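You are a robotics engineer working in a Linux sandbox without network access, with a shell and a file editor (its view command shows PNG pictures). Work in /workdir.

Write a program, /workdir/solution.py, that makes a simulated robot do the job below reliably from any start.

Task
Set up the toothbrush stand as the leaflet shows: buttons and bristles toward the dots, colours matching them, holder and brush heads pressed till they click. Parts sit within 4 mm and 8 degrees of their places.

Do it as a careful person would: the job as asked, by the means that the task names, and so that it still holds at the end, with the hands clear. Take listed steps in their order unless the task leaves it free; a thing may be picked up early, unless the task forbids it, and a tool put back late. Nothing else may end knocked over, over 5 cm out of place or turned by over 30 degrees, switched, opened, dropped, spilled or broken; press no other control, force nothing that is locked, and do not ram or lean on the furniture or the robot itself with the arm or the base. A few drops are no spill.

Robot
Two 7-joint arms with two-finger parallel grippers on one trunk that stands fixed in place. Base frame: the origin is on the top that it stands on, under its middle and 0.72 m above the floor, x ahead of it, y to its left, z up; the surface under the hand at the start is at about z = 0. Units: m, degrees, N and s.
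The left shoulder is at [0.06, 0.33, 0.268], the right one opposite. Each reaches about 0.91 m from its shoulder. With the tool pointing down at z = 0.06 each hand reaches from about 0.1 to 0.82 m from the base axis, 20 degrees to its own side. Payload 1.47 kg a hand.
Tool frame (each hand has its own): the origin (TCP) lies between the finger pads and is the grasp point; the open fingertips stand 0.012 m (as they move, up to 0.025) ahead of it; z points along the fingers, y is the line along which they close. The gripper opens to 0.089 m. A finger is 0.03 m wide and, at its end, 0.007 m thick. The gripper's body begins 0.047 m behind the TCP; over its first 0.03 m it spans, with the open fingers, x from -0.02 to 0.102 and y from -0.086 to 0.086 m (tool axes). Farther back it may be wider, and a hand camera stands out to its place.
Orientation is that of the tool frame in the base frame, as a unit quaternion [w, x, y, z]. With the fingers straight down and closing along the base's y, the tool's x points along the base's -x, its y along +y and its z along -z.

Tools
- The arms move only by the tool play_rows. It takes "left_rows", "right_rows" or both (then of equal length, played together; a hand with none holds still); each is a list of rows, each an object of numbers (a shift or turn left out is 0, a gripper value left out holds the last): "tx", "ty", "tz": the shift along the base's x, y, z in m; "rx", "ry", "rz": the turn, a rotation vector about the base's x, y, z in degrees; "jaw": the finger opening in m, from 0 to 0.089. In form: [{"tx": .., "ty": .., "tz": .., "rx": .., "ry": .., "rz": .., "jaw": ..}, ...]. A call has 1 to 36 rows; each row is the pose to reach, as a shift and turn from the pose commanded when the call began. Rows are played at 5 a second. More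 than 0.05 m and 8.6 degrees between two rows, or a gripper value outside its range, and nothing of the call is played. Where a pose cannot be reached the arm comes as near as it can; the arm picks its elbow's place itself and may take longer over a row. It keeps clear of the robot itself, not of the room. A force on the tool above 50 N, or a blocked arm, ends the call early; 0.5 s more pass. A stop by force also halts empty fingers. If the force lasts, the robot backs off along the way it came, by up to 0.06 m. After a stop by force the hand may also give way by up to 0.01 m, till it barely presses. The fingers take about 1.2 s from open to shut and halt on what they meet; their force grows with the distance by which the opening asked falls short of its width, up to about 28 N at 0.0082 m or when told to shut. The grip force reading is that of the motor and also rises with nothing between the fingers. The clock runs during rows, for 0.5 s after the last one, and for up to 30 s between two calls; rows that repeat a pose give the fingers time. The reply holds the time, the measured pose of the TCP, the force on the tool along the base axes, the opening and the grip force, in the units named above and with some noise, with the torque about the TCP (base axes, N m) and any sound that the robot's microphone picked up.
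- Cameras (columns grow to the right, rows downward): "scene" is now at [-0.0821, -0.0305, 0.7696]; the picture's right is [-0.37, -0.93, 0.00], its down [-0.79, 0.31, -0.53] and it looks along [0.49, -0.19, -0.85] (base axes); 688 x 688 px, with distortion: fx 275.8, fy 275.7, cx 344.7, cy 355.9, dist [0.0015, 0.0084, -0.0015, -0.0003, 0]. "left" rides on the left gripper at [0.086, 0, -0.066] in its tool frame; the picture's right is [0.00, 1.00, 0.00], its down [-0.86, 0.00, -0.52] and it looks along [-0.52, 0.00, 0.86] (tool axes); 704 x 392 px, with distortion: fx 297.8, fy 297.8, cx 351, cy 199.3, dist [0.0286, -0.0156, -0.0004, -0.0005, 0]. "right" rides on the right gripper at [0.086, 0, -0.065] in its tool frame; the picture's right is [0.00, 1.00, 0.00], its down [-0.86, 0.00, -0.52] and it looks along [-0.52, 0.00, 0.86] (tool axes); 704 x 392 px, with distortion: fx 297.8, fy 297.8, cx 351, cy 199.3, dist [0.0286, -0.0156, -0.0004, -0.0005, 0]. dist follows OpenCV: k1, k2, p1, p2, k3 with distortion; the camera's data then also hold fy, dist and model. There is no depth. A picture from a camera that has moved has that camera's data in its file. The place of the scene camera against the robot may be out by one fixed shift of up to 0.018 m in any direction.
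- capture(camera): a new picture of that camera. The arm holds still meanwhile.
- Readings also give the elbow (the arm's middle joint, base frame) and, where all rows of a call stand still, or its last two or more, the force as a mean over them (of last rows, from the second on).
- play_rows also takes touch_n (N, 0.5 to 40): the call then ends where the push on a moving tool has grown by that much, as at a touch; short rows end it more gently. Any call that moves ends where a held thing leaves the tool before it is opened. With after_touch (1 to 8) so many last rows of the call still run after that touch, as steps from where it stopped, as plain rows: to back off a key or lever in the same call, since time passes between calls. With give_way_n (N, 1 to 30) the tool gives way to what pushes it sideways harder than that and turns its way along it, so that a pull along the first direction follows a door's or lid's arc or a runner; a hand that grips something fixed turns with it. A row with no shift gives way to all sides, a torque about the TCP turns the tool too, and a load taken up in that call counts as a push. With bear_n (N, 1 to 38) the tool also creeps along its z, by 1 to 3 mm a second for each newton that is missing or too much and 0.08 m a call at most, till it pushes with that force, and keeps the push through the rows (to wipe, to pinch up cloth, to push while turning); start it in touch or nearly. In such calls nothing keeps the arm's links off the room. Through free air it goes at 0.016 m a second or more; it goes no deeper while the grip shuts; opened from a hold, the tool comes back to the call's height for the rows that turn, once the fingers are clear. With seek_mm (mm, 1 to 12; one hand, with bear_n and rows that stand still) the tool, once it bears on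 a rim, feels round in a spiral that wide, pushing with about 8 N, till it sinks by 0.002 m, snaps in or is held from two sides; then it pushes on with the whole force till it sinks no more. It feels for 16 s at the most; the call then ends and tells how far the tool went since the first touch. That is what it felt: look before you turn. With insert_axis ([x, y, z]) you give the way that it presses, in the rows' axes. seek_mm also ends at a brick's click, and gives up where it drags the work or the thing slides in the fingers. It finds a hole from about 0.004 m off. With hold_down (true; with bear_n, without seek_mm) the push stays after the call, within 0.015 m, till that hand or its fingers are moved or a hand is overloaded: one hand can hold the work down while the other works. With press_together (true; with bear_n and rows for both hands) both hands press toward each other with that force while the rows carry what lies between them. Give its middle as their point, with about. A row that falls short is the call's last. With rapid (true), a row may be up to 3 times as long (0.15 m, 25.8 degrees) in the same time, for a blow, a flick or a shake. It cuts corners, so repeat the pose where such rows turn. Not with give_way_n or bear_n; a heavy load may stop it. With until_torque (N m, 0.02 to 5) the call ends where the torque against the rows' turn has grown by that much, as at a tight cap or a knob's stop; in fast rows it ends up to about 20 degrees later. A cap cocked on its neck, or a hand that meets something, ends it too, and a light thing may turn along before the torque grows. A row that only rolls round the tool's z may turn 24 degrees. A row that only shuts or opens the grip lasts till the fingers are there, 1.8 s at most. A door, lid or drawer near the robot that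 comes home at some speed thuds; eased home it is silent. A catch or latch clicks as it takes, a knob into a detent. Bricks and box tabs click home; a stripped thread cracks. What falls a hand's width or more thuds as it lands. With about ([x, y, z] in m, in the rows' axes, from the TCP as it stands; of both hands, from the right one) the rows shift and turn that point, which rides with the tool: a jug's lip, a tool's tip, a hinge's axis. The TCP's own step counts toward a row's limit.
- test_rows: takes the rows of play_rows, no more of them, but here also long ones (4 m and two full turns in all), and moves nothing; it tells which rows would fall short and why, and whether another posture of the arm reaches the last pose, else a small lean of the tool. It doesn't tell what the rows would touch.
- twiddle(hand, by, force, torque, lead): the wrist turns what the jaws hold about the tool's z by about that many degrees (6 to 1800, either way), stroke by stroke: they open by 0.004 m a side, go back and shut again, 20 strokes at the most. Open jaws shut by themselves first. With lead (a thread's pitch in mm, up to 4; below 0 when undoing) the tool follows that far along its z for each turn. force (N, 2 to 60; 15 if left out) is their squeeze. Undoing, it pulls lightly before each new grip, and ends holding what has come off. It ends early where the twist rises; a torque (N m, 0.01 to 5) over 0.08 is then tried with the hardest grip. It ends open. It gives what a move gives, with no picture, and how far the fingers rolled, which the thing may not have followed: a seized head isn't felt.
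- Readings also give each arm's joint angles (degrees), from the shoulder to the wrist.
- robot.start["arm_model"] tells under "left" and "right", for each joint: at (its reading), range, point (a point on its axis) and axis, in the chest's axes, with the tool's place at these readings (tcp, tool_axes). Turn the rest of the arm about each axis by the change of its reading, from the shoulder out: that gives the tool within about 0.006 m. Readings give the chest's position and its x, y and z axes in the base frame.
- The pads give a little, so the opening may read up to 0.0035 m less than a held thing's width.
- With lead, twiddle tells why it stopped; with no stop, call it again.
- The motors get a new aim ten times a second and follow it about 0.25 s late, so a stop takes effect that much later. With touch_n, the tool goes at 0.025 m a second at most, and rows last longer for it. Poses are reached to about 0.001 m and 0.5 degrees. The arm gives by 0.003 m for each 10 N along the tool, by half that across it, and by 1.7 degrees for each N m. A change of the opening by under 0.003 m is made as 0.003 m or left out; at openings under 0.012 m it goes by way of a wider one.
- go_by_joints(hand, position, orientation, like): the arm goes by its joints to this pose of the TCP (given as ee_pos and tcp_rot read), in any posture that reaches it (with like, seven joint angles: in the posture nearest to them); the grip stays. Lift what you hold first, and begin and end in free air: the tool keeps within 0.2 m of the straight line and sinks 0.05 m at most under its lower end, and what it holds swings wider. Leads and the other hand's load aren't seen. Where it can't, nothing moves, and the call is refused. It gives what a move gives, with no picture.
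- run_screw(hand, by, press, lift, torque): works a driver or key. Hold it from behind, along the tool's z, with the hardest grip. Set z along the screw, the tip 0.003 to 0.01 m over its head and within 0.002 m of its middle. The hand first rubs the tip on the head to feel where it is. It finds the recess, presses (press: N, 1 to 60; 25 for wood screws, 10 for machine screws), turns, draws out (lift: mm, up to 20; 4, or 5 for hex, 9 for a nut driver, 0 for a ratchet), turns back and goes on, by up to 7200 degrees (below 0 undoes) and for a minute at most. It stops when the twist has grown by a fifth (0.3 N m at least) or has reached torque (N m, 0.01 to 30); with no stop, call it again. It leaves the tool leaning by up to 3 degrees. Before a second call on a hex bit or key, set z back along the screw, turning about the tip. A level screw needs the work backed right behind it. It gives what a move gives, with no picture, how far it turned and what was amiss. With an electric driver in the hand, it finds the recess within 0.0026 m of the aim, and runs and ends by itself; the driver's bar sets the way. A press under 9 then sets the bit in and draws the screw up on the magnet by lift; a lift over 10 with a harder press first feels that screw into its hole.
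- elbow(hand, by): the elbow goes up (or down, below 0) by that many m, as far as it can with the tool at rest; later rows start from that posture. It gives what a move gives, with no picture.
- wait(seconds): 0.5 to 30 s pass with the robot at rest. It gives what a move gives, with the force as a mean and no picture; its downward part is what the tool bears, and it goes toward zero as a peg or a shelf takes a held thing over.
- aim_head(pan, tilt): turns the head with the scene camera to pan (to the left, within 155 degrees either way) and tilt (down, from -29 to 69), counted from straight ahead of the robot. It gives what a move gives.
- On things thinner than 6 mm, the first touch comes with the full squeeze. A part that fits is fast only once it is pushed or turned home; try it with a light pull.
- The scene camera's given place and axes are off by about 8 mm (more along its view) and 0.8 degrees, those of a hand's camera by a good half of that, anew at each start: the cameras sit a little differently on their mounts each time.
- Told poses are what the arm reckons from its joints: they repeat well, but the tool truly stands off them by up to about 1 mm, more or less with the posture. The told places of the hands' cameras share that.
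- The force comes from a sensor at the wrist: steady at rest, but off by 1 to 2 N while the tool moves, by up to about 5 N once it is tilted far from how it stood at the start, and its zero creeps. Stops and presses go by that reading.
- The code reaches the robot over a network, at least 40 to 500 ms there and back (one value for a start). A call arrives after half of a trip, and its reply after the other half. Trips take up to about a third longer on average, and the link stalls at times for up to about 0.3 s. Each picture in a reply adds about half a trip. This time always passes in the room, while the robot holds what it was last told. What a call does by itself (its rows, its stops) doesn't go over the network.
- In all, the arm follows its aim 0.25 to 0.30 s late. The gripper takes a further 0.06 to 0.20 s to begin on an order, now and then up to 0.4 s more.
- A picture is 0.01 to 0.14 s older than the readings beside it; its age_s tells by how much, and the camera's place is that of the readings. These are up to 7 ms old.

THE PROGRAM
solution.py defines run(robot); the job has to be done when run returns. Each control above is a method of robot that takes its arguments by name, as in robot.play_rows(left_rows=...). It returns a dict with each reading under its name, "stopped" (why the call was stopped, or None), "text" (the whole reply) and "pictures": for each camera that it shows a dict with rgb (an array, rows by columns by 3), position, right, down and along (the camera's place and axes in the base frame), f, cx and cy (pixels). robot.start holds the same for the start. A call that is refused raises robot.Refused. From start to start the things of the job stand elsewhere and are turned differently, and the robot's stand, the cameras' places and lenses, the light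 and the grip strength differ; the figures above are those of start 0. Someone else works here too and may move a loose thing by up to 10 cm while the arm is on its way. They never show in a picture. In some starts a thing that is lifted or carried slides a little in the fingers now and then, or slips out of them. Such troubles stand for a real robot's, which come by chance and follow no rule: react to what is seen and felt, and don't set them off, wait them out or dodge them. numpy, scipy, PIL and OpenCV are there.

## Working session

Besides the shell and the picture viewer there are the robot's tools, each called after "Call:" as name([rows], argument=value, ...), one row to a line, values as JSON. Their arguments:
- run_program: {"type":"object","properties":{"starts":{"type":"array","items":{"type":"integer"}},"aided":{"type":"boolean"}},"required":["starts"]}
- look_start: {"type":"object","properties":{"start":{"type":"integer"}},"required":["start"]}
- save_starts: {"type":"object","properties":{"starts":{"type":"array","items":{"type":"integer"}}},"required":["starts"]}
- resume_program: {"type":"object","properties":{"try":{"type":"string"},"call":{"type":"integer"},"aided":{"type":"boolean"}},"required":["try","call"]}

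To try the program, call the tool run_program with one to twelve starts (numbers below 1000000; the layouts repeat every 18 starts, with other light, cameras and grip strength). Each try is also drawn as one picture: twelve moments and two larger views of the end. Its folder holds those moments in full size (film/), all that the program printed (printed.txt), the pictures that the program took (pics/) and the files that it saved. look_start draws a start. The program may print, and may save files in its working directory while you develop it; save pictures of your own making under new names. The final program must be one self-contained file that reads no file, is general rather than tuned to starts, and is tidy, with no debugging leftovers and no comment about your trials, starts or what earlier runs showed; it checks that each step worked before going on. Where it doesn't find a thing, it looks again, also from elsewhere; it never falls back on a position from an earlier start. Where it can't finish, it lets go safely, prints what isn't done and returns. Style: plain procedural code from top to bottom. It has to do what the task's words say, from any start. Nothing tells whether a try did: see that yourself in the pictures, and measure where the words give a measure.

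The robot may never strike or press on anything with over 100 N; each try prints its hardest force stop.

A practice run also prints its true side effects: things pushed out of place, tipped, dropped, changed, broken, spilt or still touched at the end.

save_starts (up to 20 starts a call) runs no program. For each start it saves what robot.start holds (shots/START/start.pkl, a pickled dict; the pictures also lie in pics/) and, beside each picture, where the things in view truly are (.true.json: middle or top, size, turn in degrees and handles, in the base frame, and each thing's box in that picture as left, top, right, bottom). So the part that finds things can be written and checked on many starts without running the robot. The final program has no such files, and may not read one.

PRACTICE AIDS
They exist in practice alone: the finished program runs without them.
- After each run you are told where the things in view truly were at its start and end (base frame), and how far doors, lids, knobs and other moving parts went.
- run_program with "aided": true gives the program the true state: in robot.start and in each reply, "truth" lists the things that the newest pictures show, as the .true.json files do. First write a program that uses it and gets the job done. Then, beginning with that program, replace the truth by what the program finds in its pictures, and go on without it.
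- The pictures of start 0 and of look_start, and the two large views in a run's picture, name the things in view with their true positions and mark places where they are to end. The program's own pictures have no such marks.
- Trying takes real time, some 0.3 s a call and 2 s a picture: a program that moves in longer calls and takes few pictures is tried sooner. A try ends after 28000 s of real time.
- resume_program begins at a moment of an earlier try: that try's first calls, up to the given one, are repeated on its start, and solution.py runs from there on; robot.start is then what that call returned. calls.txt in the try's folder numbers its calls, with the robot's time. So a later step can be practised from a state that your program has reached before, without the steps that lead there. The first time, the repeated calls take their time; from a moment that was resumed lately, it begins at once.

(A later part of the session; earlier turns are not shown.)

```bash
cd /workdir; cat src/f_plan.py
```

```text
# ---------------------------------------------------------------- choosing a grasp

ANY_YAW = range(0, 360, 15)
TILTS = [*range(-168, 181, 12), -150, -30, 30, 150]

# For each kind of part: the hand's yaws round it, its width there and the height of the fingertips on it (mm).
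GRASPS = {
    "holder": [((0, 180), 46, 24)],
    "tube": [((0, 180), 11, 86)],
    "timer": [(ANY_YAW, 22.6, 52)],
    "tumbler": [(ANY_YAW, 57, 54)],
    "handle": [((0, 180), 23.7, 82), ((90, 270), 28.7, 82)],
    "ring": [(ANY_YAW, 18.2, 1.2)],
    "head": [((0, 90, 180, 270), 10.8, 22)],
    "cover": [((0, 180), 20.1, 8), ((90, 270), 16.4, 8)],
}
# Grasps from any side that will do for moving a standing part out of a tight spot, but not for fitting it:
# the height of the fingertips, how far off the pads' middle it is taken (mm), and the most that the hand may lean.
ROUGH_GRASPS = {"cover": [(13, 0, 48), (13, 9, 36), (13, -9, 36)], "ring": [(1.2, 9, 0), (1.2, -9, 0)],
                "tube": [(52, 0, 132)], "handle": [(82, 0, 48)], "head": [(22, 0, 48)]}
# The turns that leave a part looking the same.
LIKE_TURNS = {"tube": [0, 180], "cover": [0, 180], "timer": ANY_YAW, "tumbler": ANY_YAW, "ring": ANY_YAW}
MOST_LEAN = 66
PLAY = 0.014            # by how much the fingers open wider than a part
SQUEEZE = 0.009         # by how much they are told to shut narrower
LIFT = 0.03             # how far a part is lifted off the table, or off its seat, before it is carried
HOVER = 0.016           # how far above its seat a part is looked at


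def upright(pose):
    return pose[1][2, 2] > 0.97


def lean(axes):
    """How far the fingers lean from straight down; infinite unless they close about level."""
    return np.degrees(np.arccos(np.clip(-axes[2, 2], -1, 1))) if abs(axes[2, 1]) < 0.2 else np.inf


def grasps_on(part, rough=False):
    """The grasps that come at a part from above, the straightest first."""
    found = [Record(axes=tool(yaw, tilt), width=width / 1000, height=height / 1000, aside=0, doubt=0)
             for yaws, width, height in GRASPS[part.kind] for yaw in yaws for tilt in TILTS]
    found += [Record(axes=tool(yaw, tilt), width=2 * abs(corners(part) @ tool(yaw)[:, 1]).max(), height=height / 1000,
                     aside=aside / 1000, doubt=1 + abs(aside) / 9 + abs(np.sin(np.radians(2 * yaw))))
              for height, aside, most in ROUGH_GRASPS.get(part.kind, []) if rough
              for yaw in ANY_YAW for tilt in TILTS if abs(tilt) <= most]
    for grasp in found:
        grasp.cost = grasp.doubt + lean(part.pose[1] @ grasp.axes) / 10
    return sorted([grasp for grasp in found if grasp.cost - grasp.doubt < MOST_LEAN / 10], key=lambda grasp: grasp.cost)


def grasp_pose(part, grasp, later_up):
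    """The tool's pose in the frame of a part that it holds; later_up is the part's way up when it is set down."""
    up, fingers = part.pose[1][2], finger_boxes(grasp.width)
    aside = grasp.aside or np.clip(-0.046 * (up @ grasp.axes[:, 0]), -0.011, 0.011)
    pad = np.array([aside, 0, fingertip(grasp.width) - 0.004])
    pose = UP * (grasp.height + 0.004) - grasp.axes @ pad - up * 0.008 * (abs(up[2]) < 0.5), grasp.axes
    for way, most in ((up, 0.03), (later_up, 0.013 * (part.kind != "ring"))):
        tips = min((put(pose, box_corners(*box)) @ way).min() for box in fingers)
        pose = shifted(pose, way * np.clip((corners(part) @ way).min() + 0.001 - tips, 0, most))
    return pose


def standoff(part, pose):
    """How far above a grasp the fingers are clear of the part."""
    return max(put(part.pose, corners(part))[:, 2].max() + 0.012 - lowest(pose, finger_boxes(0.03)), 0.03)


def strain(hand, pose):
    """How awkward a pose is for the arm; infinite where it is out of the question."""
    wrist, twist = wrist_offset(hand, pose), to_polar(hand, pose)[2]
    outward, across, up = turn("z", -heading(pose[0] - SHOULDER[hand])) @ wrist
    stretch, fold = np.linalg.norm(wrist), np.linalg.norm([max(outward - 0.05, 0), across / 2, up])
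    if stretch > REACH or fold < 0.13 or outward < 0.08 or not 18 < twist < 342:
        return np.inf
    room, by_post = arm_room(hand, pose), outside_by(SHAPES["post"][-1], arm_line(hand, pose)).min() < 0.05
    return ((abs(twist - 180) / 160) ** 4 + 70 * max(0.185 - fold, 0) + 25 * max(stretch - 0.67, 0) + 7 * by_post
            + (60 * max(0.03 - room, 0) if room > 0.002 else np.inf))


def crowding(points, pose, width):
    """How tight it is for the hand to come down to a pose; infinite where there is no room."""
    points, bulk = points[np.linalg.norm(points[:, :2] - pose[0][:2], axis=1) < 0.35], hand_bulk(width + PLAY)
    if lowest(pose, BODY_BOXES) < 0.006:
        return np.inf
    room, tips = 0.05, lowest(pose, bulk[0][1])
    for lift in np.arange(0, 0.26, 0.025):
        points = points[points[:, 2] > tips + lift - (0.012 if lift else 0.0005)]
        room = min(room, clearance(points, shifted(pose, UP * lift), bulk))
        if room < 0.0025:
            return np.inf
    return 3 * max(1 - room / 0.012, 0) ** 2


def pose_cost(hand, points, pose, width):
    """How bad it is for a hand to work in a pose."""
    slant = lean(pose[1])
    cost = strain(hand, pose) + strain(hand, shifted(pose, UP * 0.04)) / 10 + slant / 20 if slant < MOST_LEAN else np.inf
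    return cost + crowding(points, pose, width) if cost < np.inf else cost


def alike(a, b):
    return distance(a[0], b[0]) < 0.03 and distance(a[1][:, 2], b[1][:, 2]) < 0.15 and angle_between(a[1], b[1]) < 35


def options(hand, part, goals, rough=False):
    """The ways in which a hand could take a part and set it at one of the goals (pose, cost), the best first."""
    points, found, costs = obstacles(part), [], {}

    def cost_at(pose, width):
        key = tuple(np.r_[pose[0], pose[1].ravel()].round(4))
        if key not in costs:
            costs[key] = pose_cost(hand, points, pose, width)
        return costs[key]

    least = min(cost for _, cost in goals)
    for grasp in grasps_on(part, rough):
        if len({id(plan.grasp) for plan in found if plan.cost < least + grasp.cost}) > 7:
            break
        pose = grasp_pose(part, grasp, goals[0][0][1][2])
        pick = chain(part.pose, pose)
        if clearance(SURFACES[part.name], pose, hand_bulk(grasp.width + 0.004)) == 0:
            continue
        first = grasp.doubt + cost_at(pick, grasp.width) + 2 * sum(alike(pick, other) for other in part.tried)
        for goal, extra in goals if first < np.inf else []:
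            put_at = chain(goal, pose)
            cost = first + extra + cost_at(put_at, grasp.width)
            if cost < np.inf:
                cost += abs(to_polar(hand, put_at)[2] - to_polar(hand, pick)[2]) / 360
                found.append(Record(cost=cost, hand=hand, part=part, width=grasp.width, rough=grasp.doubt > 0,
                                    grasp=pose, goal=goal, pick=pick, place=put_at))
    return sorted(found, key=lambda plan: plan.cost)


def first_that_works(plans, lift):
    """The first of the plans that the robot says it can follow; lift is the height of the approach to the goal."""
    failed = []
    for plan in sorted(plans, key=lambda plan: plan.cost):
        if len(failed) >= 14:
            break
        if any(alike(pose, other) for pose in (plan.pick, plan.place) for other in failed):
            continue
        hand, jaw, above = plan.hand, plan.width + PLAY, shifted(plan.pick, UP * standoff(plan.part, plan.pick))
        use(hand)
        there = free_way(hand, above, jaw, line(above, plan.pick, 0.008))
        if not there:
            failed.append(plan.pick)
            continue
        bulk = hand_bulk(plan.width) + load_bulk(plan.part, invert(plan.grasp))
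        onward = routes(hand, shifted(plan.pick, UP * LIFT), shifted(plan.place, UP * lift), bulk, plan.part)
        if any(reachable(hand, there.outline + way.outline + [plan.place], jaw) for way in islice(onward, 2)):
            return plan
        failed.append(plan.place)
    return None


def seat_pose(seat):
    host = seat.host.part.pose if seat.host.part else seat_pose(seat.host)
    return chain(host, (seat.mouth - UP * seat.depth, LEVEL))


def seat_goals(seat):
    turns = LIKE_TURNS.get(seat.name.split()[-1], [0])
    return [(chain(seat_pose(seat), (np.zeros(3), turn("z", yaw))), 0) for yaw in turns]


def direct_plan(seat, dearest):
    """The best way to take a standing part straight to its seat."""
    for hand in hands_in_order():
        plans = [plan for part in loose(seat.name) if upright(part.pose)
                 for plan in options(hand, part, seat_goals(seat)) if plan.cost < dearest]
        plan = first_that_works(plans, seat.depth + LIFT + 0.006)
        if plan:
            return plan
    return None


def free_spots(part, hands, count):
    """Places on the bare table with room round them that these hands reach well, each with its cost."""
    size = np.linalg.norm(corners(part), axis=1).max() if part.kind == "holder" else 0.03
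    spots = TABLE_GRID[cv2.erode(state.bare.astype(np.uint8), np.ones((7, 7), np.uint8)) > 0].astype(float)
    points, way = obstacles(part), np.linalg.norm(spots - part.pose[0] * [1, 1, 0], axis=1)
    room, headroom = (cKDTree(points[points[:, 2] > z, :2]).query(spots[:, :2])[0] for z in (-1, 0.22))
    costs = 40 * np.maximum(0.09 + size - room, 0) + 15 * np.maximum(0.25 - headroom, 0) + 2 * way + 3 * (way < 0.05)
    costs += 30 * np.maximum(0.15 - spots[:, 0], 0)
    for hand in hands:
        costs += 20 * np.maximum(abs(np.linalg.norm((spots - SHOULDER[hand])[:, :2], axis=1) - 0.43) - 0.1, 0)
    costs[room < size + 0.015] = np.inf
    for _ in range(count):
        if np.isfinite(costs).any():
            spot, cost = spots[costs.argmin()], costs.min()
            costs[np.linalg.norm(spots - spot, axis=1) < 0.09] = np.inf
            yield spot, cost


def standing_goals(part, hand, seat):
    """Goals on the table for a part; best is one at which it faces the arm as it will in its seat."""
    ghost = seat and new_thing(part.name, seat_pose(seat))
    fitter = next((other for other in hands_in_order() if seat and options(other, ghost, seat_goals(seat))), hand)
    period = 360 / len(LIKE_TURNS.get(part.kind, [0]))
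    goals = []
    for spot, cost in free_spots(part, {hand, fitter}, 4):
        best = heading(spot - SHOULDER[fitter])
        best += heading(ghost.pose[1][:, 0]) - heading(ghost.pose[0] - SHOULDER[fitter]) if seat else 0
        for yaw in range(0, 360, 30):
            goals.append(((spot, turn("z", best + yaw)), cost + abs((yaw + period / 2) % period - period / 2) / 45))
    return goals


def lying_goals(part, hand, rest):
    """Goals on the table at which a part lies so that the main hand can stand it up; best with its top toward the arm."""
    ghost, points, goals = new_thing(part.name, rest), obstacles(part), []
    grasps = [(grasp_pose(ghost, grasp, UP), grasp.width) for grasp in grasps_on(ghost) if lean(grasp.axes) < MOST_LEAN]
    for spot, cost in free_spots(part, {hand, state.main}, 5):
        for yaw in range(-180, 180, 30):
            goal = chain((spot, turn("z", heading(SHOULDER[state.main] - spot) + yaw)), rest)
            later = min((pose_cost(state.main, points, chain(goal, pose), width) for pose, width in grasps), default=np.inf)
            goals.append((goal, cost + min(later, 12) + abs(yaw) / 45))
    return goals


def parking(part, rest, hand, seat=None):
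    return standing_goals(part, hand, seat) if upright(rest) else lying_goals(part, hand, rest)


def stable_poses(name):
    return [STANDING] + [rest for rest in fallen_poses(name) if abs(rest[1][2, 2]) < 0.5]


def relay_plan(parts, seat=None):
    """A way to set one of these parts on a free spot: standing, or else lying, as a step toward that."""
    for hand in hands_in_order():
        for rest in stable_poses(parts[0].name):
            movable = [part for part in parts if upright(rest) or not upright(part.pose)]
            goals = movable and parking(movable[0], rest, hand, seat)
            plan = first_that_works([plan for part in movable if goals for plan in options(hand, part, goals, True)], LIFT)
            if plan:
                return plan
    return None


def clearing_plan(parts):
    """A way to move a loose neighbour of these parts out of the way."""
    def gap(thing):
        return min(distance(middle(thing)[:2], middle(part)[:2]) for part in parts)

    others = [thing for thing in state.things if thing.kind in GRASPS and thing.host is None and thing not in parts]
    plans = (relay_plan([thing]) for thing in sorted(others, key=gap) if gap(thing) < 0.11)
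    return next((plan for plan in plans if plan), None)


def hemmed_in(steps):
    """The loose parts that will be hard to get at when their turn has come and the stand has grown."""
    things = [thing for thing in state.things if thing.kind not in GRASPS]
    found = []
    for step in steps:
        things += [new_thing(seat.name, seat_pose(seat)) for seat in step]
        points = np.vstack([put(thing.pose, SURFACES[thing.name]) for thing in things])
        for part in [part for name in dict.fromkeys(seat.name for seat in step) for part in loose(name)]:
            costs = (pose_cost(hand, points, chain(part.pose, grasp_pose(part, grasp, UP)), grasp.width)
                     + 2 * (hand != state.main) for hand in hands_in_order() for grasp in grasps_on(part))
            if not any(cost < 3.5 for cost in costs):
                found.append(part)
    return found
```

```bash
cd /workdir; cat src/g_job.py
```

```text
# ---------------------------------------------------------------- taking and setting down

ROUND_ABOUT = [mm(0, 0, 0), mm(4, 0, 0), mm(-4, 0, 0), mm(0, 4, 0), mm(0, -4, 0)]
SEARCH_STEPS = [(0, 0), (0, 0), (1.3, 0), (-1.3, 0), (0, 1.3), (0, -1.3), (2.5, 0), (-2.5, 0)]


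def gripping(hand):
    return state.held is not None and opening(hand) > state.squeeze + 0.002


def take(plan):
    """Picks a part up as planned, after a close look at it."""
    hand, part = plan.hand, plan.part
    part.tried.append(plan.pick)
    travel(hand, shifted(plan.pick, UP * standoff(part, plan.pick)), plan.width + PLAY)
    yaw_slack = 0 if upright(part.pose) and LIKE_TURNS.get(part.kind) is ANY_YAW else 10
    if not refit([look(hand)], part, (4, 4, 0.2, 0, 0, yaw_slack), FOUND, ROUND_ABOUT):
        state.things.remove(part)
        raise Trouble("the %s is not where it was" % part.name)
    pick = chain(part.pose, plan.grasp)
    move(hand, shifted(pick, UP * standoff(part, pick)))
    if not move(hand, pick, 0.005, touch_n=5) and distance(reading(hand)[0], pick[0]) > 0.002:
        raise Trouble("the fingers did not get down to the %s" % part.name)
    narrowest = min(width for _, width, _ in GRASPS[part.kind]) / 1000
    state.squeeze = narrowest - SQUEEZE
    set_jaw(hand, state.squeeze)
    if not (narrowest if plan.rough else plan.width) - 0.005 < opening(hand) < plan.width + 0.003:
        raise Trouble("the fingers missed the %s" % part.name)
    grip = chain(invert(reading(hand)), part.pose)
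    state.held, state.grip = part, (grip[0] * [1, 0, 1], grip[1])
    rise(hand, LIFT, 0.006)
    see_grip(look(hand))


def see_grip(view):
    """Measures how the held part sits between the fingers. It slides most readily along them."""
    part, axes = state.held, view.tool[1]
    if not gripping(view.hand):
        raise Trouble("the %s slipped out of the fingers" % part.name)
    part.pose = before = chain(view.tool, state.grip)
    best = max(fit([view], part, (0.3, 0.3, 0.3, 0.1, 0.15, 0.1), (3, 2, 2), axes), 0.33), part.pose
    for doubt, slack, across in ((0.08, (0.5, 0.4, 4, 0.1, 0.3, 0.1), [0]), (0.25, (3, 0.4, 4, 0.3, 5, 0.3), [-9, -3, 3, 9])):
        for slide in [mm(x, 0, z) for x in across for z in range(-18, 25, 6) if best[0] < 0.95 - doubt]:
            part.pose = shifted(before, axes @ slide)
            best = max(best, (fit([view], part, slack, (8, 4, 2, 2), axes) - doubt, part.pose), key=lambda trial: trial[0])
    part.pose = best[1]
    state.grip = chain(invert(view.tool), part.pose)


def release(hand):
    part = state.held
    set_jaw(hand, opening(hand) + PLAY)
    state.held = None
    rise(hand, standoff(part, reading(hand)))


def line_up(hand, goal):
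    """Comes down to a pose, and makes up for the arm's own error by its reading."""
    miss, aim = np.zeros(3), goal
    for _ in range(3):
        aim = shifted(aim, miss * 0.8)
        play(hand, line(state.aim[hand], shifted(aim, UP * 0.008), 0.004))
        arrived = move(hand, aim, 0.003, touch_n=4)
        miss = (goal[0] - reading(hand)[0]) * [1, 1, 0]
        if not arrived or np.linalg.norm(miss) < 0.00045:
            return


def lower(hand, home, force):
    """Lowers the hand till it is held up with this force; gives how far above home it ends."""
    for _ in range(2):
        before = reading(hand)[0][2]
        goal = np.r_[state.aim[hand][0][:2], home[0][2] - 0.003 - 0.0004 * force], state.aim[hand][1]
        move(hand, goal, 0.0015, touch_n=force)
        if reading(hand)[0][2] < home[0][2] + 0.001 or reading(hand)[0][2] > before - 0.001:
            break
    return reading(hand)[0][2] - home[0][2]


def set_down(hand, goal):
    """Stands or lays the held part on the table."""
    travel(hand, shifted(chain(goal, invert(state.grip)), UP * LIFT))
    see_grip(look(hand))
    home = chain(goal, invert(state.grip))
    move(hand, shifted(home, UP * 0.015), 0.005, touch_n=4)
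    lower(hand, shifted(home, -UP * 0.02), 3)
    state.held.pose = goal
    release(hand)


def put_aside(hand):
    """Sets the held part on any free spot that suits the way it is held."""
    part, points = state.held, obstacles(state.held)
    part.pose = chain(reading(hand), state.grip)
    for rest in stable_poses(part.name):
        goals = [(cost + pose_cost(hand, points, chain(goal, invert(state.grip)), opening(hand)), goal)
                 for goal, cost in parking(part, rest, hand)]
        for cost, goal in sorted(goals, key=lambda entry: entry[0])[:12]:
            place_at = chain(goal, invert(state.grip))
            if cost < np.inf and free_way(hand, shifted(place_at, UP * LIFT), None, [place_at]):
                return set_down(hand, goal)
    raise Trouble("there is no room for the %s" % part.name)


def see_seat(view, seat):
    """Brings the poses of the base and of the handle under a seat up to date."""
    base = named("base")[0]
    place(base, levelled(base.pose))
    if not refit([view], base, (1.5, 1.5, 0.5, 0.1, 0.1, 0.3), 0.3, ROUND_ABOUT[:1]):
        raise Trouble("the base is not where it was")
    for handle in named("handle"):
        if seat.host.part in [handle] + riders(handle):
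            refit([view], handle, (0.5, 0.5, 0.1, 0.15, 0.15, 0), 0.2)


def insert(plan, seat):
    """Sets the held part into its seat, presses it home if it is to click, and lets go."""
    hand, part = plan.hand, plan.part
    yaw = heading((seat_pose(seat)[1].T @ plan.goal[1])[:, 0])
    if LIKE_TURNS.get(part.kind) is ANY_YAW:
        yaw = heading((seat_pose(seat)[1].T @ plan.place[1] @ state.grip[1])[:, 0])

    def seated():
        return chain(seat_pose(seat), (np.zeros(3), turn("z", yaw)))

    def home(lift=0.0):
        return shifted(chain(seated(), invert(state.grip)), UP * lift)

    travel(hand, home(seat.depth + LIFT + 0.006))
    for across in SEARCH_STEPS:
        move(hand, home(seat.depth + HOVER), 0.005, touch_n=4)
        view = look(hand)
        see_grip(view)
        see_seat(view, seat)
        if seat.latch and distance(home()[0], chain(seated(), plan.grasp)[0]) > 0.008:
            raise Trouble("the %s has slid too far in the fingers to be pressed" % part.name)
        line_up(hand, shifted(home(seat.depth + 0.002), home()[1] @ mm(*across, 0) * [1, 1, 0]))
        left = lower(hand, home(), 5)
        if seat.latch + 0.004 < left < seat.depth - 0.004:
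            left = lower(hand, home(), 9)
        if left < seat.latch + 0.004:
            break
    else:
        raise Trouble("the %s doesn't go into its seat" % part.name)
    state.heard = ""
    for force in (22, 30, 38) if seat.latch else ():
        if "snap" not in state.heard:
            lower(hand, home(), force)
    if seat.latch and "snap" not in state.heard:
        raise Trouble("the %s doesn't click" % part.name)
    part.pose = seated()
    release(hand)
    if not refit([look(hand)], part, (0.5, 0.5, 1, 0.3, 0.3, 0), 0.25) and not seat.latch:
        state.things.remove(part)
        raise Trouble("the %s did not stay in its seat" % part.name)
    seat.part, seat.seen, part.host = part, True, seat.host.part


def let_go():
    """Frees the working hand; gives the place where something may have been left."""
    hand = state.hand
    if gripping(hand):
        rise(hand, 0.04)
        try:
            put_aside(hand)
            return reading(hand)[0]
        except Trouble as trouble:
            print(trouble)
    if gripping(hand):
        lower(hand, (reading(hand)[0] * [1, 1, 0], LEVEL), 3)
    if state.held:
        state.things.remove(state.held)
    state.held = None
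    set_jaw(hand, opening(hand) + PLAY)
    rise(hand, 0.06)
    return reading(hand)[0]


# ---------------------------------------------------------------- the job

def relay(plan):
    take(plan)
    set_down(plan.hand, plan.goal)
    look_again(plan.goal[0])


def make_room(steps):
    """Moves the parts that the growing stand would shut in to free spots while that can be done."""
    for part in hemmed_in(steps):
        try:
            plan = part in state.things and relay_plan([part])
            if plan:
                relay(plan)
        except Trouble as trouble:
            print(trouble)
            look_again(let_go())


def fill(seat):
    """Gets a part into a seat, by way of a free spot where it has fallen over or is hard to take."""
    moves = 0
    for _ in range(9):
        try:
            if not loose(seat.name):
                look_again(table_middle())
            parts = loose(seat.name)
            if not parts:
                return
            plan = direct_plan(seat, 7 if moves == 0 else np.inf)
            if plan:
                take(plan)
                return insert(plan, seat)
            moves += 1
            plan = relay_plan(parts, seat) or moves > 1 and clearing_plan(parts)
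            if plan:
                relay(plan)
            elif moves > 1:
                return
        except Trouble as trouble:
            print(trouble)
            look_again(let_go())


def leaflet_steps():
    """The seats to be filled, step by step: each has its mouth on its host, its depth and its latch's travel (mm)."""
    def seat(name, host, mouth, depth, latch=0):
        return Record(name=name, host=host, mouth=mm(*mouth), depth=depth / 1000, latch=latch / 1000,
                      part=None, seen=False)

    base = Record(part=named("base")[0])
    holder = seat("holder", base, (50, 31, 26), 14, 7.5)
    handles = [seat("handle", base, (x, -28, 26), 18) for x in DOTS.values()]
    heads = [seat("head", handle, (0, 0, 140), 17, 7) for handle in handles]
    return [[holder],
            [seat("timer", holder, (28, 0, 36), 28), seat("tube", holder, (-22, 0, 36), 22)],
            [seat("tumbler", base, (-78, 31, 26), 10)],
            handles,
            [seat(colour + " ring", handle, (0, 0, 140), 25) for colour, handle in zip(DOTS, handles)],
            heads,
            [seat(colour + " cover", head, (0, -3.5, 68), 24) for colour, head in zip(DOTS, heads)]]


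def inspect(seats):
    """Looks round the stand. A part that doesn't show in its seat, and turns up elsewhere, has to be fitted again."""
    centre = named("base")[0].pose[0]
    views = views_round(centre + UP * 0.06)
    follow_base(views)
    for seat in [seat for seat in seats if seat.part]:
        near = plain_views(views, seat.part, 0.3)
        seat.seen = not near or any(refit([view], seat.part, (0.3, 0.3, 0.3, 0.1, 0.1, 0), 0.25) for view in near)
    doubtful = [seat for seat in seats if seat.part and not seat.seen]
    state.things = [thing for thing in state.things if all(thing is not seat.part for seat in doubtful)]
    account_for_things(views, centre)
    for seat in doubtful:
        if seat.name in missing():
            state.things.append(seat.part)
        else:
            seat.part = None


def build(steps):
    """Works on the first unfinished step till there is none, or till one has failed three times."""
    tries = [0] * len(steps)
    while True:
        number = next((k for k, step in enumerate(steps) if any(seat.part is None for seat in step)), None)
        if number is None or tries[number] == 3:
            return
        tries[number] += 1
        make_room(steps)
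        for seat in steps[number]:
            if seat.part is None:
                fill(seat)
        inspect(sum(steps, []))


def retire():
    """Leaves the hands empty and clear of the stand."""
    try:
        if state.held:
            let_go()
        park(state.hand)
    except Trouble as trouble:
        print(trouble)
        rise(state.hand, 0.08)


def begin(robot):
    state.robot, state.reply, state.heard = robot, robot.start, ""
    state.aim = {hand: reading(hand) for hand in HANDS}
    state.mount = {hand: CAMERA for hand in HANDS}
    state.tables = {hand: [] for hand in HANDS}
    state.white = {hand: np.full(3, 200, np.float32) for hand in HANDS}
    state.main = state.hand = "left" if robot.start["head pan, tilt"][0] > 0 else "right"
    state.held = state.grip = state.wall = None
    state.bare = np.zeros(TABLE_GRID.shape[:2], bool)
    state.things = [new_thing("post", STANDING)]
    state.things += [new_thing("pedestal", (SHOULDER[hand] * [1, 1, 0], LEVEL)) for hand in HANDS]


def run(robot):
    begin(robot)
    steps = []
    try:
        survey()
        steps = leaflet_steps()
        build(steps)
    except (Trouble, robot.Refused) as trouble:
        print(trouble)
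    retire()
    undone = [seat.name for step in steps for seat in step if not (seat.part and seat.seen)] if steps else ["everything"]
    print("Not done: " + ", ".join(undone) if undone else "The toothbrush stand is set up.")
```

```bash
cd /workdir; cat dev/wrap.py dev/build.sh dev/off.py tmp/t27.py dev/sum.sh dev/ed.py
```

```text
# ======== development logging (never part of the final file) ========
import pickle as _pk, time as _tm, traceback as _tb, copy as _cp, os as _os
np.set_printoptions(precision=1,suppress=True,linewidth=200)
_LOG=open('log.txt','w'); _D=Record(calls=0,n=0,quiet=0,t=0)
def log(*a): print(f"[{_D.calls} {_D.t:.0f}s]",*a,file=_LOG,flush=True)
def _ps(p):
    z=p[1][:,2]; return f"{p[0]*1000} y{heading(p[1][:,0]):.1f} t{np.degrees(np.arccos(min(1,abs(z[2])))):.1f}"
def _delta(a,b,axes): return f"d{(b[0]-a[0])@axes*1000} r{Rotation.from_matrix(b[1]@a[1].T).as_rotvec(degrees=True)@axes}"
class _Robot:
    def __init__(s,r): s._r=r; s.start=r.start; s.Refused=r.Refused
    def __getattr__(s,name):
        def call(**k):
            _D.calls+=1
            try: r=getattr(s._r,name)(**k)
            except s.Refused as e: log('REFUSED',name,e); raise
            _D.t=r.get('time_s',_D.t)
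            if name=='test_rows':
                if 'fall short' in r['text']: log('  test',r['text'][r['text'].find('('):][:150])
            elif name=='capture': _D.truth=r.get('truth')
            else:
                h='left' if 'left_rows' in k or k.get('hand')=='left' else 'right'; rows=k.get(h+'_rows',[{}])
                extra={q:v for q,v in r.items() if not q.startswith(('hardest press','stops so far','left_','right_','chest','head pan','left joints','right joints','stopped in')) and q not in('stopped','text','time_s','pictures','truth')}
                log(f"  {h[0]} n{len(rows)}",'JOINTS' if name=='go_by_joints' else {q:v for q,v in k.items() if 'rows' not in q} or '',np.array(r[h+'_ee_pos'])*1000,'F',r[h+'_ft_force'],f"jaw {r[h+'_opening']*1000:.1f}/{r[h+'_finger_force']}",np.round(r[h+'_joint angles']).astype(int) if 'touch_n' not in k and (len(rows)>3 or name!='play_rows') else '',(r['stopped'] or '').replace('the commanded pose now lies on the row\'s line, as far along as the tool got','').replace('the force on the tool changed by as much as was asked','touch'),extra or '')
            return r
        return call
def _snap():
    return dict(things=[dict(t.__dict__,shape=None,tried=[],host=state.things.index(t.host) if t.host in state.things else None) for t in state.things],mount=dict(state.mount),white=dict(state.white),main=state.main,bare=np.packbits(state.bare),wall=state.wall,grip=state.grip,held=None if state.held is None else state.things.index(state.held))
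_look=look
def look(hand):
    v=_look(hand); v.id=_D.calls
    with open('views.pkl','ab') as f: _pk.dump((dict(v.__dict__,rgb=None,free=None),_snap(),_D.truth),f)
    log('  look',hand); return v
_fit=fit
def fit(views,thing,slack,reaches=(6,3,2),axes=None):
    a=thing.pose; s=_fit(views,thing,slack,reaches,axes)
    if views and not _D.quiet: log(f"    fit {thing.name} s{s:.2f}",_delta(a,thing.pose,views[0].tool[1]),'at',_ps(thing.pose))
    return s
def _wrap(name,before=None,after=None,quiet=0):
    if name not in globals(): return
    f=globals()[name]
    def g(*a,**k):
        if before: before(*a,**k)
        _D.quiet+=quiet; t=_tm.process_time()
        try: r=f(*a,**k)
        except Trouble as e:
            if not getattr(e,'said',0): e.said=1; log('TROUBLE in',name,':',e)
            raise
        finally: _D.quiet-=quiet
        _D.cpu=_tm.process_time()-t
        if after: after(r,*a,**k)
        return r
    globals()[name]=g
_wrap("find_base",quiet=1); _wrap("find_leaflet",quiet=1)
_wrap('search',after=lambda r,v,name,rest,*a:any(t.support>.3 for t in r) and log('  search',name,_ps(rest),f"cpu{_D.cpu:.1f}",*[f"{t.match:.2f}/{t.support:.2f}{(t.pose[0][:2]*1000).round()}" for t in r[:6] if t.support>.25]),quiet=1)
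_wrap('survey',after=lambda r:[log('  have',t.name,_ps(t.pose)) for t in state.things[3:]]+[log('mount',*[state.mount[h][0]*1000 for h in HANDS])])
def _pol(h,p):
    o=p[0]-SHOULDER[h]; a,_,u=turn('z',90-heading(p[1][:,1]))@p[1][:,2]
    return np.array([np.hypot(*o[:2])*100,heading(o),p[0][2]*100,to_polar(h,p)[2],heading((-u,a))]).round().astype(int)
_wrap('first_that_works',after=lambda r,plans,*a:log('PLAN',plans and plans[0].part.name,len(plans),r and f"{r.hand} w{r.width*1000:.0f} cost{r.cost:.1f} {'rough ' if r.rough else ''}pick{_pol(r.hand,r.pick)} place{_pol(r.hand,r.place)}"))
_wrap('hemmed_in',after=lambda r,s:r and log('HEMMED',[t.name for t in r],round(_D.cpu))); _wrap('travel'); _wrap('take',before=lambda p,*a:log('TAKE',p.part.name,_ps(p.part.pose))); _wrap('insert',before=lambda p,*a:log('INSERT',p.part.name),after=lambda r,p,*a:log('SET',p.part.name,_ps(chain(invert(named('base')[0].pose),p.part.pose))))
_wrap('line_up',before=lambda h,g,*a:log('  goal',g[0]*1000),after=lambda r,h,g,*a:log('  lined',_delta(g,reading(h),g[1])))
_wrap('lower',after=lambda r,h,g,f:log(f'  LOWER {f}N left {r*1000:.1f} side',(reading(h)[0]-g[0])[:2]*1000,state.heard))
_wrap('see_grip',quiet=1,before=lambda v:setattr(_D,'g',state.grip),after=lambda r,v:log('  GRIP',state.held.name,_delta(_D.g,state.grip,LEVEL),f's{_fit([v],state.held,(0,)*6,(2,)):.2f}'))
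_wrap('inspect',before=lambda s:log('INSPECT'),after=lambda r,s:log('INSPECTED unseen',[x.name for x in s if x.part and not x.seen],'missing',missing()))
_wrap('find_wall',after=lambda r,v:log('WALL',round(heading(r[0])),[round((r[1]-r[0]@SHOULDER[h])*1000) for h in HANDS]))
_wrap('let_go',before=lambda:log('RECOVER')); _wrap('set_down',before=lambda h,g:log('SETDOWN',state.held.name,_ps(g))); _wrap('relay_plan',before=lambda p,*a:log('RELAY?',p[0].name,*[_ps(x.pose) for x in p]),after=lambda r,*a:log('  cpu',round(_D.cpu))); _wrap('look_again',after=lambda r,p:log('LOOKED missing',missing()))
_wrap('review',quiet=1,after=lambda r,v:log('  review: missing',missing()))
_wrap('find_things',after=lambda r,*a:log('  found; missing',missing()))
_run=run
def run(robot):
    try: _run(_Robot(robot))
    except Exception: log(_tb.format_exc()); print(_tb.format_exc()[-300:])
    log('END')
#!/bin/bash
# build.sh dev  -> solution.py with logging ; build.sh final -> clean solution.py
cd /workdir; cat src/*.py > solution.py
[ "$1" = dev ] && cat dev/wrap.py >> solution.py
[ -n "$2" ] && cat $2 >> solution.py
python -c "import ast;ast.parse(open('solution.py').read())" && wc -l solution.py
"""offline helpers: load src modules in one namespace, build views from recorded runs"""
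import sys,glob,pickle,os
os.environ['OMP_NUM_THREADS']='1'
sys.path.insert(0,'/workdir/dev')
from data import shots,alltruth,RUNS
import numpy as np
for f in sorted(glob.glob('/workdir/src/*.py')): exec(compile(open(f).read(),f,'exec'))
if 'state' not in globals(): state=Record()

def reset():
    state.things=[]
    state.mount={h:CAMERA for h in('left','right')}; state.tables={h:[] for h in('left','right')}; state.white={h:np.full(3,200,np.float32) for h in('left','right')}
def oldviews(run):
    reset(); S=shots(run); V=[]
    for s in S:
        if s['cam']=='scene': continue
        v=new_view(s['cam'],s['pic'],s['r'][s['cam']+'_ee_pos'],s['r'][s['cam']+'_opening']); v.tag=s['tag']; V.append(v)
    return V,alltruth(S)
def draw(view,items,scale=3,crop=True,pad=25,reach=2):
    im=cv2.resize(view.rgb[:,:,::-1],None,fx=scale,fy=scale,interpolation=cv2.INTER_CUBIC); allp=[]
    for thing in items:
        for piece,rim,spots,normals in outlines(view,thing,in_the_way(view,thing)):
            m,wt=find_edges(view,piece,spots,normals,reach); allp.append(spots)
            for s,n,d,k in zip(spots,normals,m,wt):
                cv2.circle(im,tuple(np.round((s+.5)*scale-.5).astype(int)),1,(0,255,0) if k>.5 and abs(d)<1 else (0,0,255),-1)
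    if crop and allp:
        a=np.vstack(allp); lo=np.maximum(a.min(0)-pad,0)*scale; hi=(a.max(0)+pad)*scale
        im=im[int(lo[1]):int(hi[1]),int(lo[0]):int(hi[0])]
    return np.ascontiguousarray(im[::-1,::-1])
def pack(ims,out,width=1600):
    rows=[];cur=[];w=0
    for i in ims:
        i=i[:,:width]
        if w+i.shape[1]>width and cur: rows.append(cur);cur=[];w=0
        cur.append(i);w+=i.shape[1]+2
    rows.append(cur); H=sum(max(i.shape[0] for i in r)+2 for r in rows); M=np.zeros((H,width,3),np.uint8); y=0
    for r in rows:
        x=0
        for i in r: M[y:y+i.shape[0],x:x+i.shape[1]]=i; x+=i.shape[1]+2
        y+=max(i.shape[0] for i in r)+2
    cv2.imwrite(out,M)
def tpose(t): return np.r_[t['centre'][:2],0.],turn('z',t['yaw'])
np.set_printoptions(precision=4,suppress=True,linewidth=200)
def fitparams(make,p0,obs,free=None,reaches=(5,3,2,2,1.5),sig=3.0):
    """make(params)-> list of (shape,pose) per obs group"""
    keys=[k for k in p0 if free is None or k in free]; p=dict(p0)
    for reach in reaches:
        J=[];M=[];Wt=[]
        base=make(p); pert=[make({**p,k:p[k]+0.1}) for k in keys]
        for g,views in enumerate(obs):
            shape,pose=base[g]; th=Record(shape=shape,pose=pose)
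            for v in views:
                for piece,rim,spots,normals in outlines(v,th,in_the_way(v,th)):
                    m,wt=find_edges(v,piece,spots,normals,reach); i=[q is piece for q in shape].index(True)
                    sup=lambda sh,po:(project(v,put(po,sh[i].points))@normals.T).max(0)
                    s0=sup(shape,pose)
                    J.append(np.array([(sup(*q[g])-s0)/0.1 for q in pert]).T);M.append(m);Wt.append(wt)
        J,M,Wt=np.vstack(J),np.concatenate(M),np.concatenate(Wt)
        st=robust_step(J,M,Wt,np.full(len(keys),sig),np.array([p0[k]-p[k] for k in keys]),reach/2.5)
        for k,s in zip(keys,st): p[k]+=s
    print({k:round(float(p[k]),2) for k in keys},'support',round(float(np.mean(Wt*(abs(M-J@st)<1))),2),'med',round(float(np.median(abs(M-J@st)[Wt>.5])),2))
    return p
def P(p,k=''): return np.array([p[k+'x']/1000,p[k+'y']/1000,p.get(k+'z',0)/1000]),turn('z',p.get(k+'yaw',0))
def TH(shape,pose): return Record(shape=shape,pose=pose)
def ray(v,px):
    d=np.array([(px[0]-v.cx)/v.fx,(px[1]-v.cy)/v.fy,1]); c=camera_pose(v); return c[0],c[1]@d/np.linalg.norm(d)
def triang(rays):
    A=sum(np.eye(3)-np.outer(d,d) for o,d in rays); b=sum((np.eye(3)-np.outer(d,d))@o for o,d in rays); return np.linalg.solve(A,b)
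def hulls(v,things,scale=1):
    im=cv2.resize(v.rgb[:,:,::-1],None,fx=scale,fy=scale)
    for t in things:
        for pc in solids(t.shape):
            P3=put(t.pose,pc.points); loc=put(invert(camera_pose(v)),P3)
            if (loc[:,2]>.02).all(): cv2.polylines(im,[cv2.convexHull((project(v,P3)*scale).astype(np.int32))],True,(0,255,0),1)
            else:
                for q in project(v,P3[loc[:,2]>.02])*scale: cv2.circle(im,(int(q[0]),int(q[1])),1,(0,0,255),-1)
    return np.ascontiguousarray(im[::-1,::-1])

def load(run):
    """views of a logged run; each has .snap (state before it was used) and .truth"""
    d=f'/workdir/runs/{run}'; V=[]; f=open(d+'/views.pkl','rb')
    fs=sorted(glob.glob(d+'/pics/*.png'),key=lambda x:int(os.path.basename(x).split('_')[0])); fs=[x for x in fs if not os.path.basename(x).startswith('000_')]
    while True:
        try: v,s,t=pickle.load(f)
        except EOFError: break
        v=Record(**v); v.snap=s; v.truth=t; V.append(v)
    assert len(fs)>=len(V),(len(fs),len(V))
    reset(); state.mount=dict(V[-1].snap['mount']); state.white=dict(V[-1].snap['white']); state.main=V[-1].snap['main']
    for v,x in zip(V,fs):
        assert x.endswith(v.hand+'.png'); v.file=x; v.rgb=cv2.imread(x)[:,:,::-1].copy(); mask_fingers(v)
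    return V
def restore(s):
    state.things=[Record(**dict(t,shape=SHAPES[t['name']])) for t in s['things']]
    for t in state.things: t.host=None if getattr(t,'host',None) is None else state.things[t.host]; t.tried=[]
    state.mount=dict(s['mount']); state.white=dict(s['white']); state.main=s['main']; state.grip=s['grip']; state.wall=s.get('wall')
    state.held=None if s['held'] is None else state.things[s['held']]
def truths(V):
    T=[]
    for v in V:
        t=v.truth or []
        for x in (t['things'] if isinstance(t,dict) else t):
            if not any(y['name']==x['name'] and np.linalg.norm(np.subtract(y['centre'],x['centre']))<0.005 for y in T): T.append(x)
    return T
def ps(p): return f"{np.round(p[0]*1000,1)} y{heading(p[1][:,0]):.1f} t{np.degrees(np.arccos(min(1,abs(p[1][2,2])))):.1f}"
def stub(V):
    """planner without a robot"""
    g=globals(); g['reachable']=lambda *a:True; g['use']=lambda h:None
    state.aim={h:station(h,.35,0,180,.4) for h in HANDS}; g['reading']=lambda h:station(h,.2,5,320,.45); state.wall=find_wall(V[:8])
    state.reply={h+'_opening':.05 for h in HANDS}; state.reply.update({h+'_joint angles':[0]*7 for h in HANDS})
    state.bare=np.zeros(TABLE_GRID.shape[:2],bool); state.bare|=colour_map(V[:15],'table',TABLE_GRID)>.7
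def seats_of():
    """the leaflet's seats with the parts that stand in them"""
    S=[s for step in leaflet_steps() for s in step]
    for s in S:
        if s.host.part:
            for t in named(s.name):
                if t.host is s.host.part and distance(t.pose[0],seat_pose(s)[0])<.01: s.part=t
    return S
def pol(h,p):
    o=p[0]-SHOULDER[h]; a,_,u=turn('z',90-heading(p[1][:,1]))@p[1][:,2]
    return np.array([np.hypot(*o[:2])*100,heading(o),p[0][2]*100,to_polar(h,p)[2],heading((-u,a))]).round().astype(int)
def pl(r): return r and f"{r.hand} cost{r.cost:.1f} w{r.width*1000:.0f} {'rough' if r.rough else ''} pick{pol(r.hand,r.pick)} place{pol(r.hand,r.place)} goal {ps(r.goal)}"
def why(part):
    print(part.name,ps(part.pose),'in leaflet frame',(put(invert(named('leaflet')[0].pose),part.pose[0])*1000).round())
    for g in grasps_on(part):
        pose=grasp_pose(part,g,UP); pick=chain(part.pose,pose); bulk=hand_bulk(g.width+PLAY); worst=(1,'',0)
        for t in state.things:
            if t is part or distance(t.pose[0],pick[0])>.45: continue
            P=put(t.pose,SURFACES[t.name]); P=P[P[:,2]>lowest(pick,bulk[0][1])-.0005]
            for lift in np.arange(0,.26,.025): worst=min(worst,(round(clearance(P,shifted(pick,UP*lift),bulk),4),t.name,round(lift,3)))
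        print(f"  w{g.width*1000:.0f} yaw{heading(pick[1][:,1])-90:.0f} tilt{pol('left',pick)[4]} self{clearance(SURFACES[part.name], pose, hand_bulk(g.width + 0.004))*1000:.1f}",[round(float(strain(h,pick)),1) for h in HANDS],*worst)
def at_call(V,k):
    """state just after the looks before call k"""
    i=[v.id>k for v in V].index(True); restore(V[i].snap); w=state.wall
    stub(V); state.wall=w or state.wall
    state.bare=np.unpackbits(V[i].snap['bare'])[:TABLE_GRID[...,0].size].reshape(TABLE_GRID.shape[:2])>0
    state.aim[state.main]=V[i-1].tool if V[i-1].hand==state.main else state.aim[state.main]
    globals()['reading']=lambda h:station(h,.2,5,320,.45) if h!=state.main else station(h,.5,45,180,.42)
def who(hand,pose,bulk,skip=None):
    r=[(round(clearance(put(t.pose,SURFACES[t.name]),pose,bulk)*1000),t.name) for t in state.things if t is not skip]
    r+=[(round(clearance(put(reading(other_hand(hand)),SURFACES['hand']),pose,bulk)*1000),'hand'),(round(arm_room(hand,pose)*1000),'arm')]
    return min(r)
"""offline: drop parts at random and let the planner bring them to their seats"""
import sys,time; sys.path.insert(0,'dev')
from off import *
rng=np.random.default_rng(int(sys.argv[1]))
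for run in sys.argv[2:]:
    V=load(run); at_call(V,V[15].id-1); S=sum(leaflet_steps(),[]); snap={id(t):t.pose for t in state.things}
    for seat in S:
        parts=loose(seat.name); part=parts[0]
        if seat.name!='holder' and rng.random()<.3:
            rests=fallen_poses(seat.name); rest=rests[rng.integers(len(rests))]; p0=part.pose[0]; b=named('base')[0].pose[0]
            for _ in range(99):
                c=(p0+(b-p0)*rng.random()*.6+rng.normal(0,.05,3))*[1,1,0]; part.pose=chain((c,turn('z',rng.random()*360)),rest)
                if cKDTree(obstacles(part)).query(put(part.pose,SURFACES[part.name]))[0].min()>.003 and not overlaps(part): break
            t=time.time(); out=[]; ok=False
            for move in range(5):
                if direct_plan(Record(**{**seat.__dict__}),7 if move==0 else np.inf) if upright(part.pose) else None: ok=True; break
                r=relay_plan([part],seat) or clearing_plan([part])
                if not r: break
                out.append(f"{r.hand[0]}{'' if r.part is part else ' '+r.part.name} {r.cost:.0f} {pol(r.hand,r.pick)[[0,1,3,4]]}>{pol(r.hand,r.place)[[0,1,3,4]]}{'S' if upright(r.goal) else 'L'}"); r.part.pose=r.goal
            print(run[4:],'OK ' if ok else 'BAD',seat.name,(c[:2]*1000).round(),f'up{rest[1][2,2]:.0f}',' | '.join(out).replace('  ',' ').replace('[ ','['),f'{time.time()-t:.0f}s',flush=True)
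        part.pose=seat_pose(seat); seat.part=part; part.host=seat.host.part
#!/bin/bash
# sum.sh RUN [from] [to] [pattern] [width]: main events
awk -F'[][ ]' "\$2>=${2:-0} && \$2<=${3:-99999}" /workdir/runs/$1/log.txt | grep -E "${4:-PLAN [a-z]|TROUBLE|RECOVER|HEMMED|SETDOWN|LOOKED|INSPECTED|REFUSED|Traceback|Error}" | grep -vE "INSPECTED unseen \[\] missing \[\]" | sed "s/{'stopped in row[^}]*}//; s/stopped in row \([0-9]*\) (\w* hand)/stop\1/; s/  */ /g; s/\[ /[/g; s/{'touch_n': /t{/; s/; the commanded pose is now the measured one//" | cut -c1-${5:-150}
def sub(p,a,b,n=1):
    p='/workdir/src/'+p; s=open(p).read(); assert s.count(a)>=1,(p,a); open(p,'w').write(s.replace(a,b) if n==0 else s.replace(a,b,n))
def between(p,a,b,new):
    p='/workdir/src/'+p; s=open(p).read(); i=s.index(a); j=s.index(b,i) if b else len(s); open(p,'w').write(s[:i]+new+s[j:])
```

```bash
cd /workdir; (timeout 550 python tmp/t27.py 1 017_start0 017_start3 > tmp/o1.txt 2>&1 &) ; timeout 550 python tmp/t27.py 2 017_start5 017_start10 > tmp/o2.txt 2>&1; sleep 5; cat tmp/o1.txt tmp/o2.txt | cut -c1-220
```

```text
start0 BAD tumbler [ 478. -353.] up-1 r handle 1 [37  8 130  0]>[50 -27 180  0]S 22s
start0 OK  handle [ 498. -343.] up0 r 5 [43  0 92 -30]>[44 -44 154 60]S 3s
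start0 OK  handle [ 386. -425.] up0 r 8 [32 -17 198 -30]>[45 -23 269 60]S 2s
start0 OK  purple ring [ 355. -116.] up0 r 3 [36 36 132  6]>[46 -25 180  6]L | r 2 [46 -25 180 -6]>[51 -28 180 -6]L | r 5 [49 -28 180 -66]>[49 -32 175 24]S 10s
start0 OK  head [ 170. -143.] up-0 r 4 [22 61 237  4]>[47 -25 180  4]L | r 2 [47 -25 180  4]>[51 -30 180  4]L | r 5 [50 -30 180 -62]>[53 -34 220 30]S 14s
start0 OK  blue cover [285. 133.] up0 r 6 [51 66 79 -60]>[48 -26 150 30]S 2s
start0 OK  red cover [ 422. -190.] up-1 r purple cover 1 [45 17 104  0]>[46 -25 180  0]S | r 9 [39 23 245 24]>[45 -44 341 -66]L | r 5 [41 -41 317 30]>[38 -49 254 -60]S 14s
start0 OK  yellow cover [119. -54.] up-1 r 10 [29 77 163 30]>[45 -41 19 -60]L | r 5 [41 -43 238 -60]>[38 -44 279 30]S 9s
start3 BAD tube [  79. -153.] up-0 l 16 [48 -88 60  0]>[32 -41 73  0]L | r 13 [51 62 150  0]>[52 64 180  0]L | r 13 [52 64 180  0]>[52 64 180  0]L | r 13 [52 64 180  0]>[52 64 180  0]L | r 13 [52 64 180  0]>[52 64 180  0
start5 OK  timer [ 434. -209.] up0 r 5 [41 16 314  6]>[41 -36 180  6]L | r 5 [40 -36 180 -66]>[53 -36 179 24]S 6s
start5 OK  handle [ 540. -365.] up0 r 3 [48 -6 253  6]>[45 -33 180  6]L | r 5 [45 -33 180 -30]>[51 -41 71 60]S 6s
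start5 OK  handle [ 440. -488.] up0 r 6 [43 -22 199 30]>[42 -35 315 -60]S 2s
start5 OK  blue ring [327.   4.] up0 r 11 [43 53 35 -54]>[49 -23 180 -54]L | r 5 [49 -23 180 -66]>[51 -29 169 24]S 5s
start5 OK  purple ring [ 253. -310.] up0 r 9 [20 7 67 6]>[41 -33 180  6]L | r 5 [40 -33 180 -66]>[48 -33 173 24]S 4s
start5 BAD red cover [  85. -181.] up-1  10s
start5 OK  purple cover [270.  34.] up-1 r 9 [43 60 177 30]>[43 -31 19 -60]L | r 5 [40 -34 239 -60]>[49 -34 196 30]S 8s
start10 OK  tube [187.  59.] up-0 l 15 [30 -65 314  0]>[34 45 180  0]L | l 13 [34 45 180  0]>[45 45 180  0]L | l 7 [43 45 180 -60]>[48 39 159 36]S 5s
start10 OK  handle [230.  -9.] up0 l 6 [39 -65 157 30]>[39 36 95 -60]S 2s
start10 OK  handle [375. 103.] up0 l 4 [40 -34 60  6]>[38 34 180  6]L | l 5 [38 34 180 -30]>[47 43 218 60]S 7s
start10 OK  red ring [373. 451.] up0 l 3 [33 21 228  6]>[41 41 180  6]L | l 5 [40 41 180 -66]>[48 39 170 24]S 7s
start10 OK  yellow ring [572. 269.] up0 l 5 [51 -7 316 -6]>[35 31 332 -6]L | l 5 [35 31 315 30]>[38 33 236 -60]S 6s
start10 OK  purple ring [547. 360.] up0 l head 2 [48  8 117  0]>[39 32 270  0]S | l 6 [49  3 90 -18]>[51 40 180 -18]L | l 2 [51 40 180 -6]>[52 46 180 -6]L | l 5 [50 46 180 -66]>[53 40 186 24]S 15s
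start10 OK  blue cover [520. 227.] up0 l 7 [47 -12 325 -18]>[35 31 335 -18]L | l 6 [33 32 108 -66]>[38 40 211 24]S 9s
start10 OK  yellow cover [367. 423.] up0 l 6 [33 18 209 30]>[43 44 230 -60]S 3s
start10 BAD purple cover [210. 254.] up-1  10s
```

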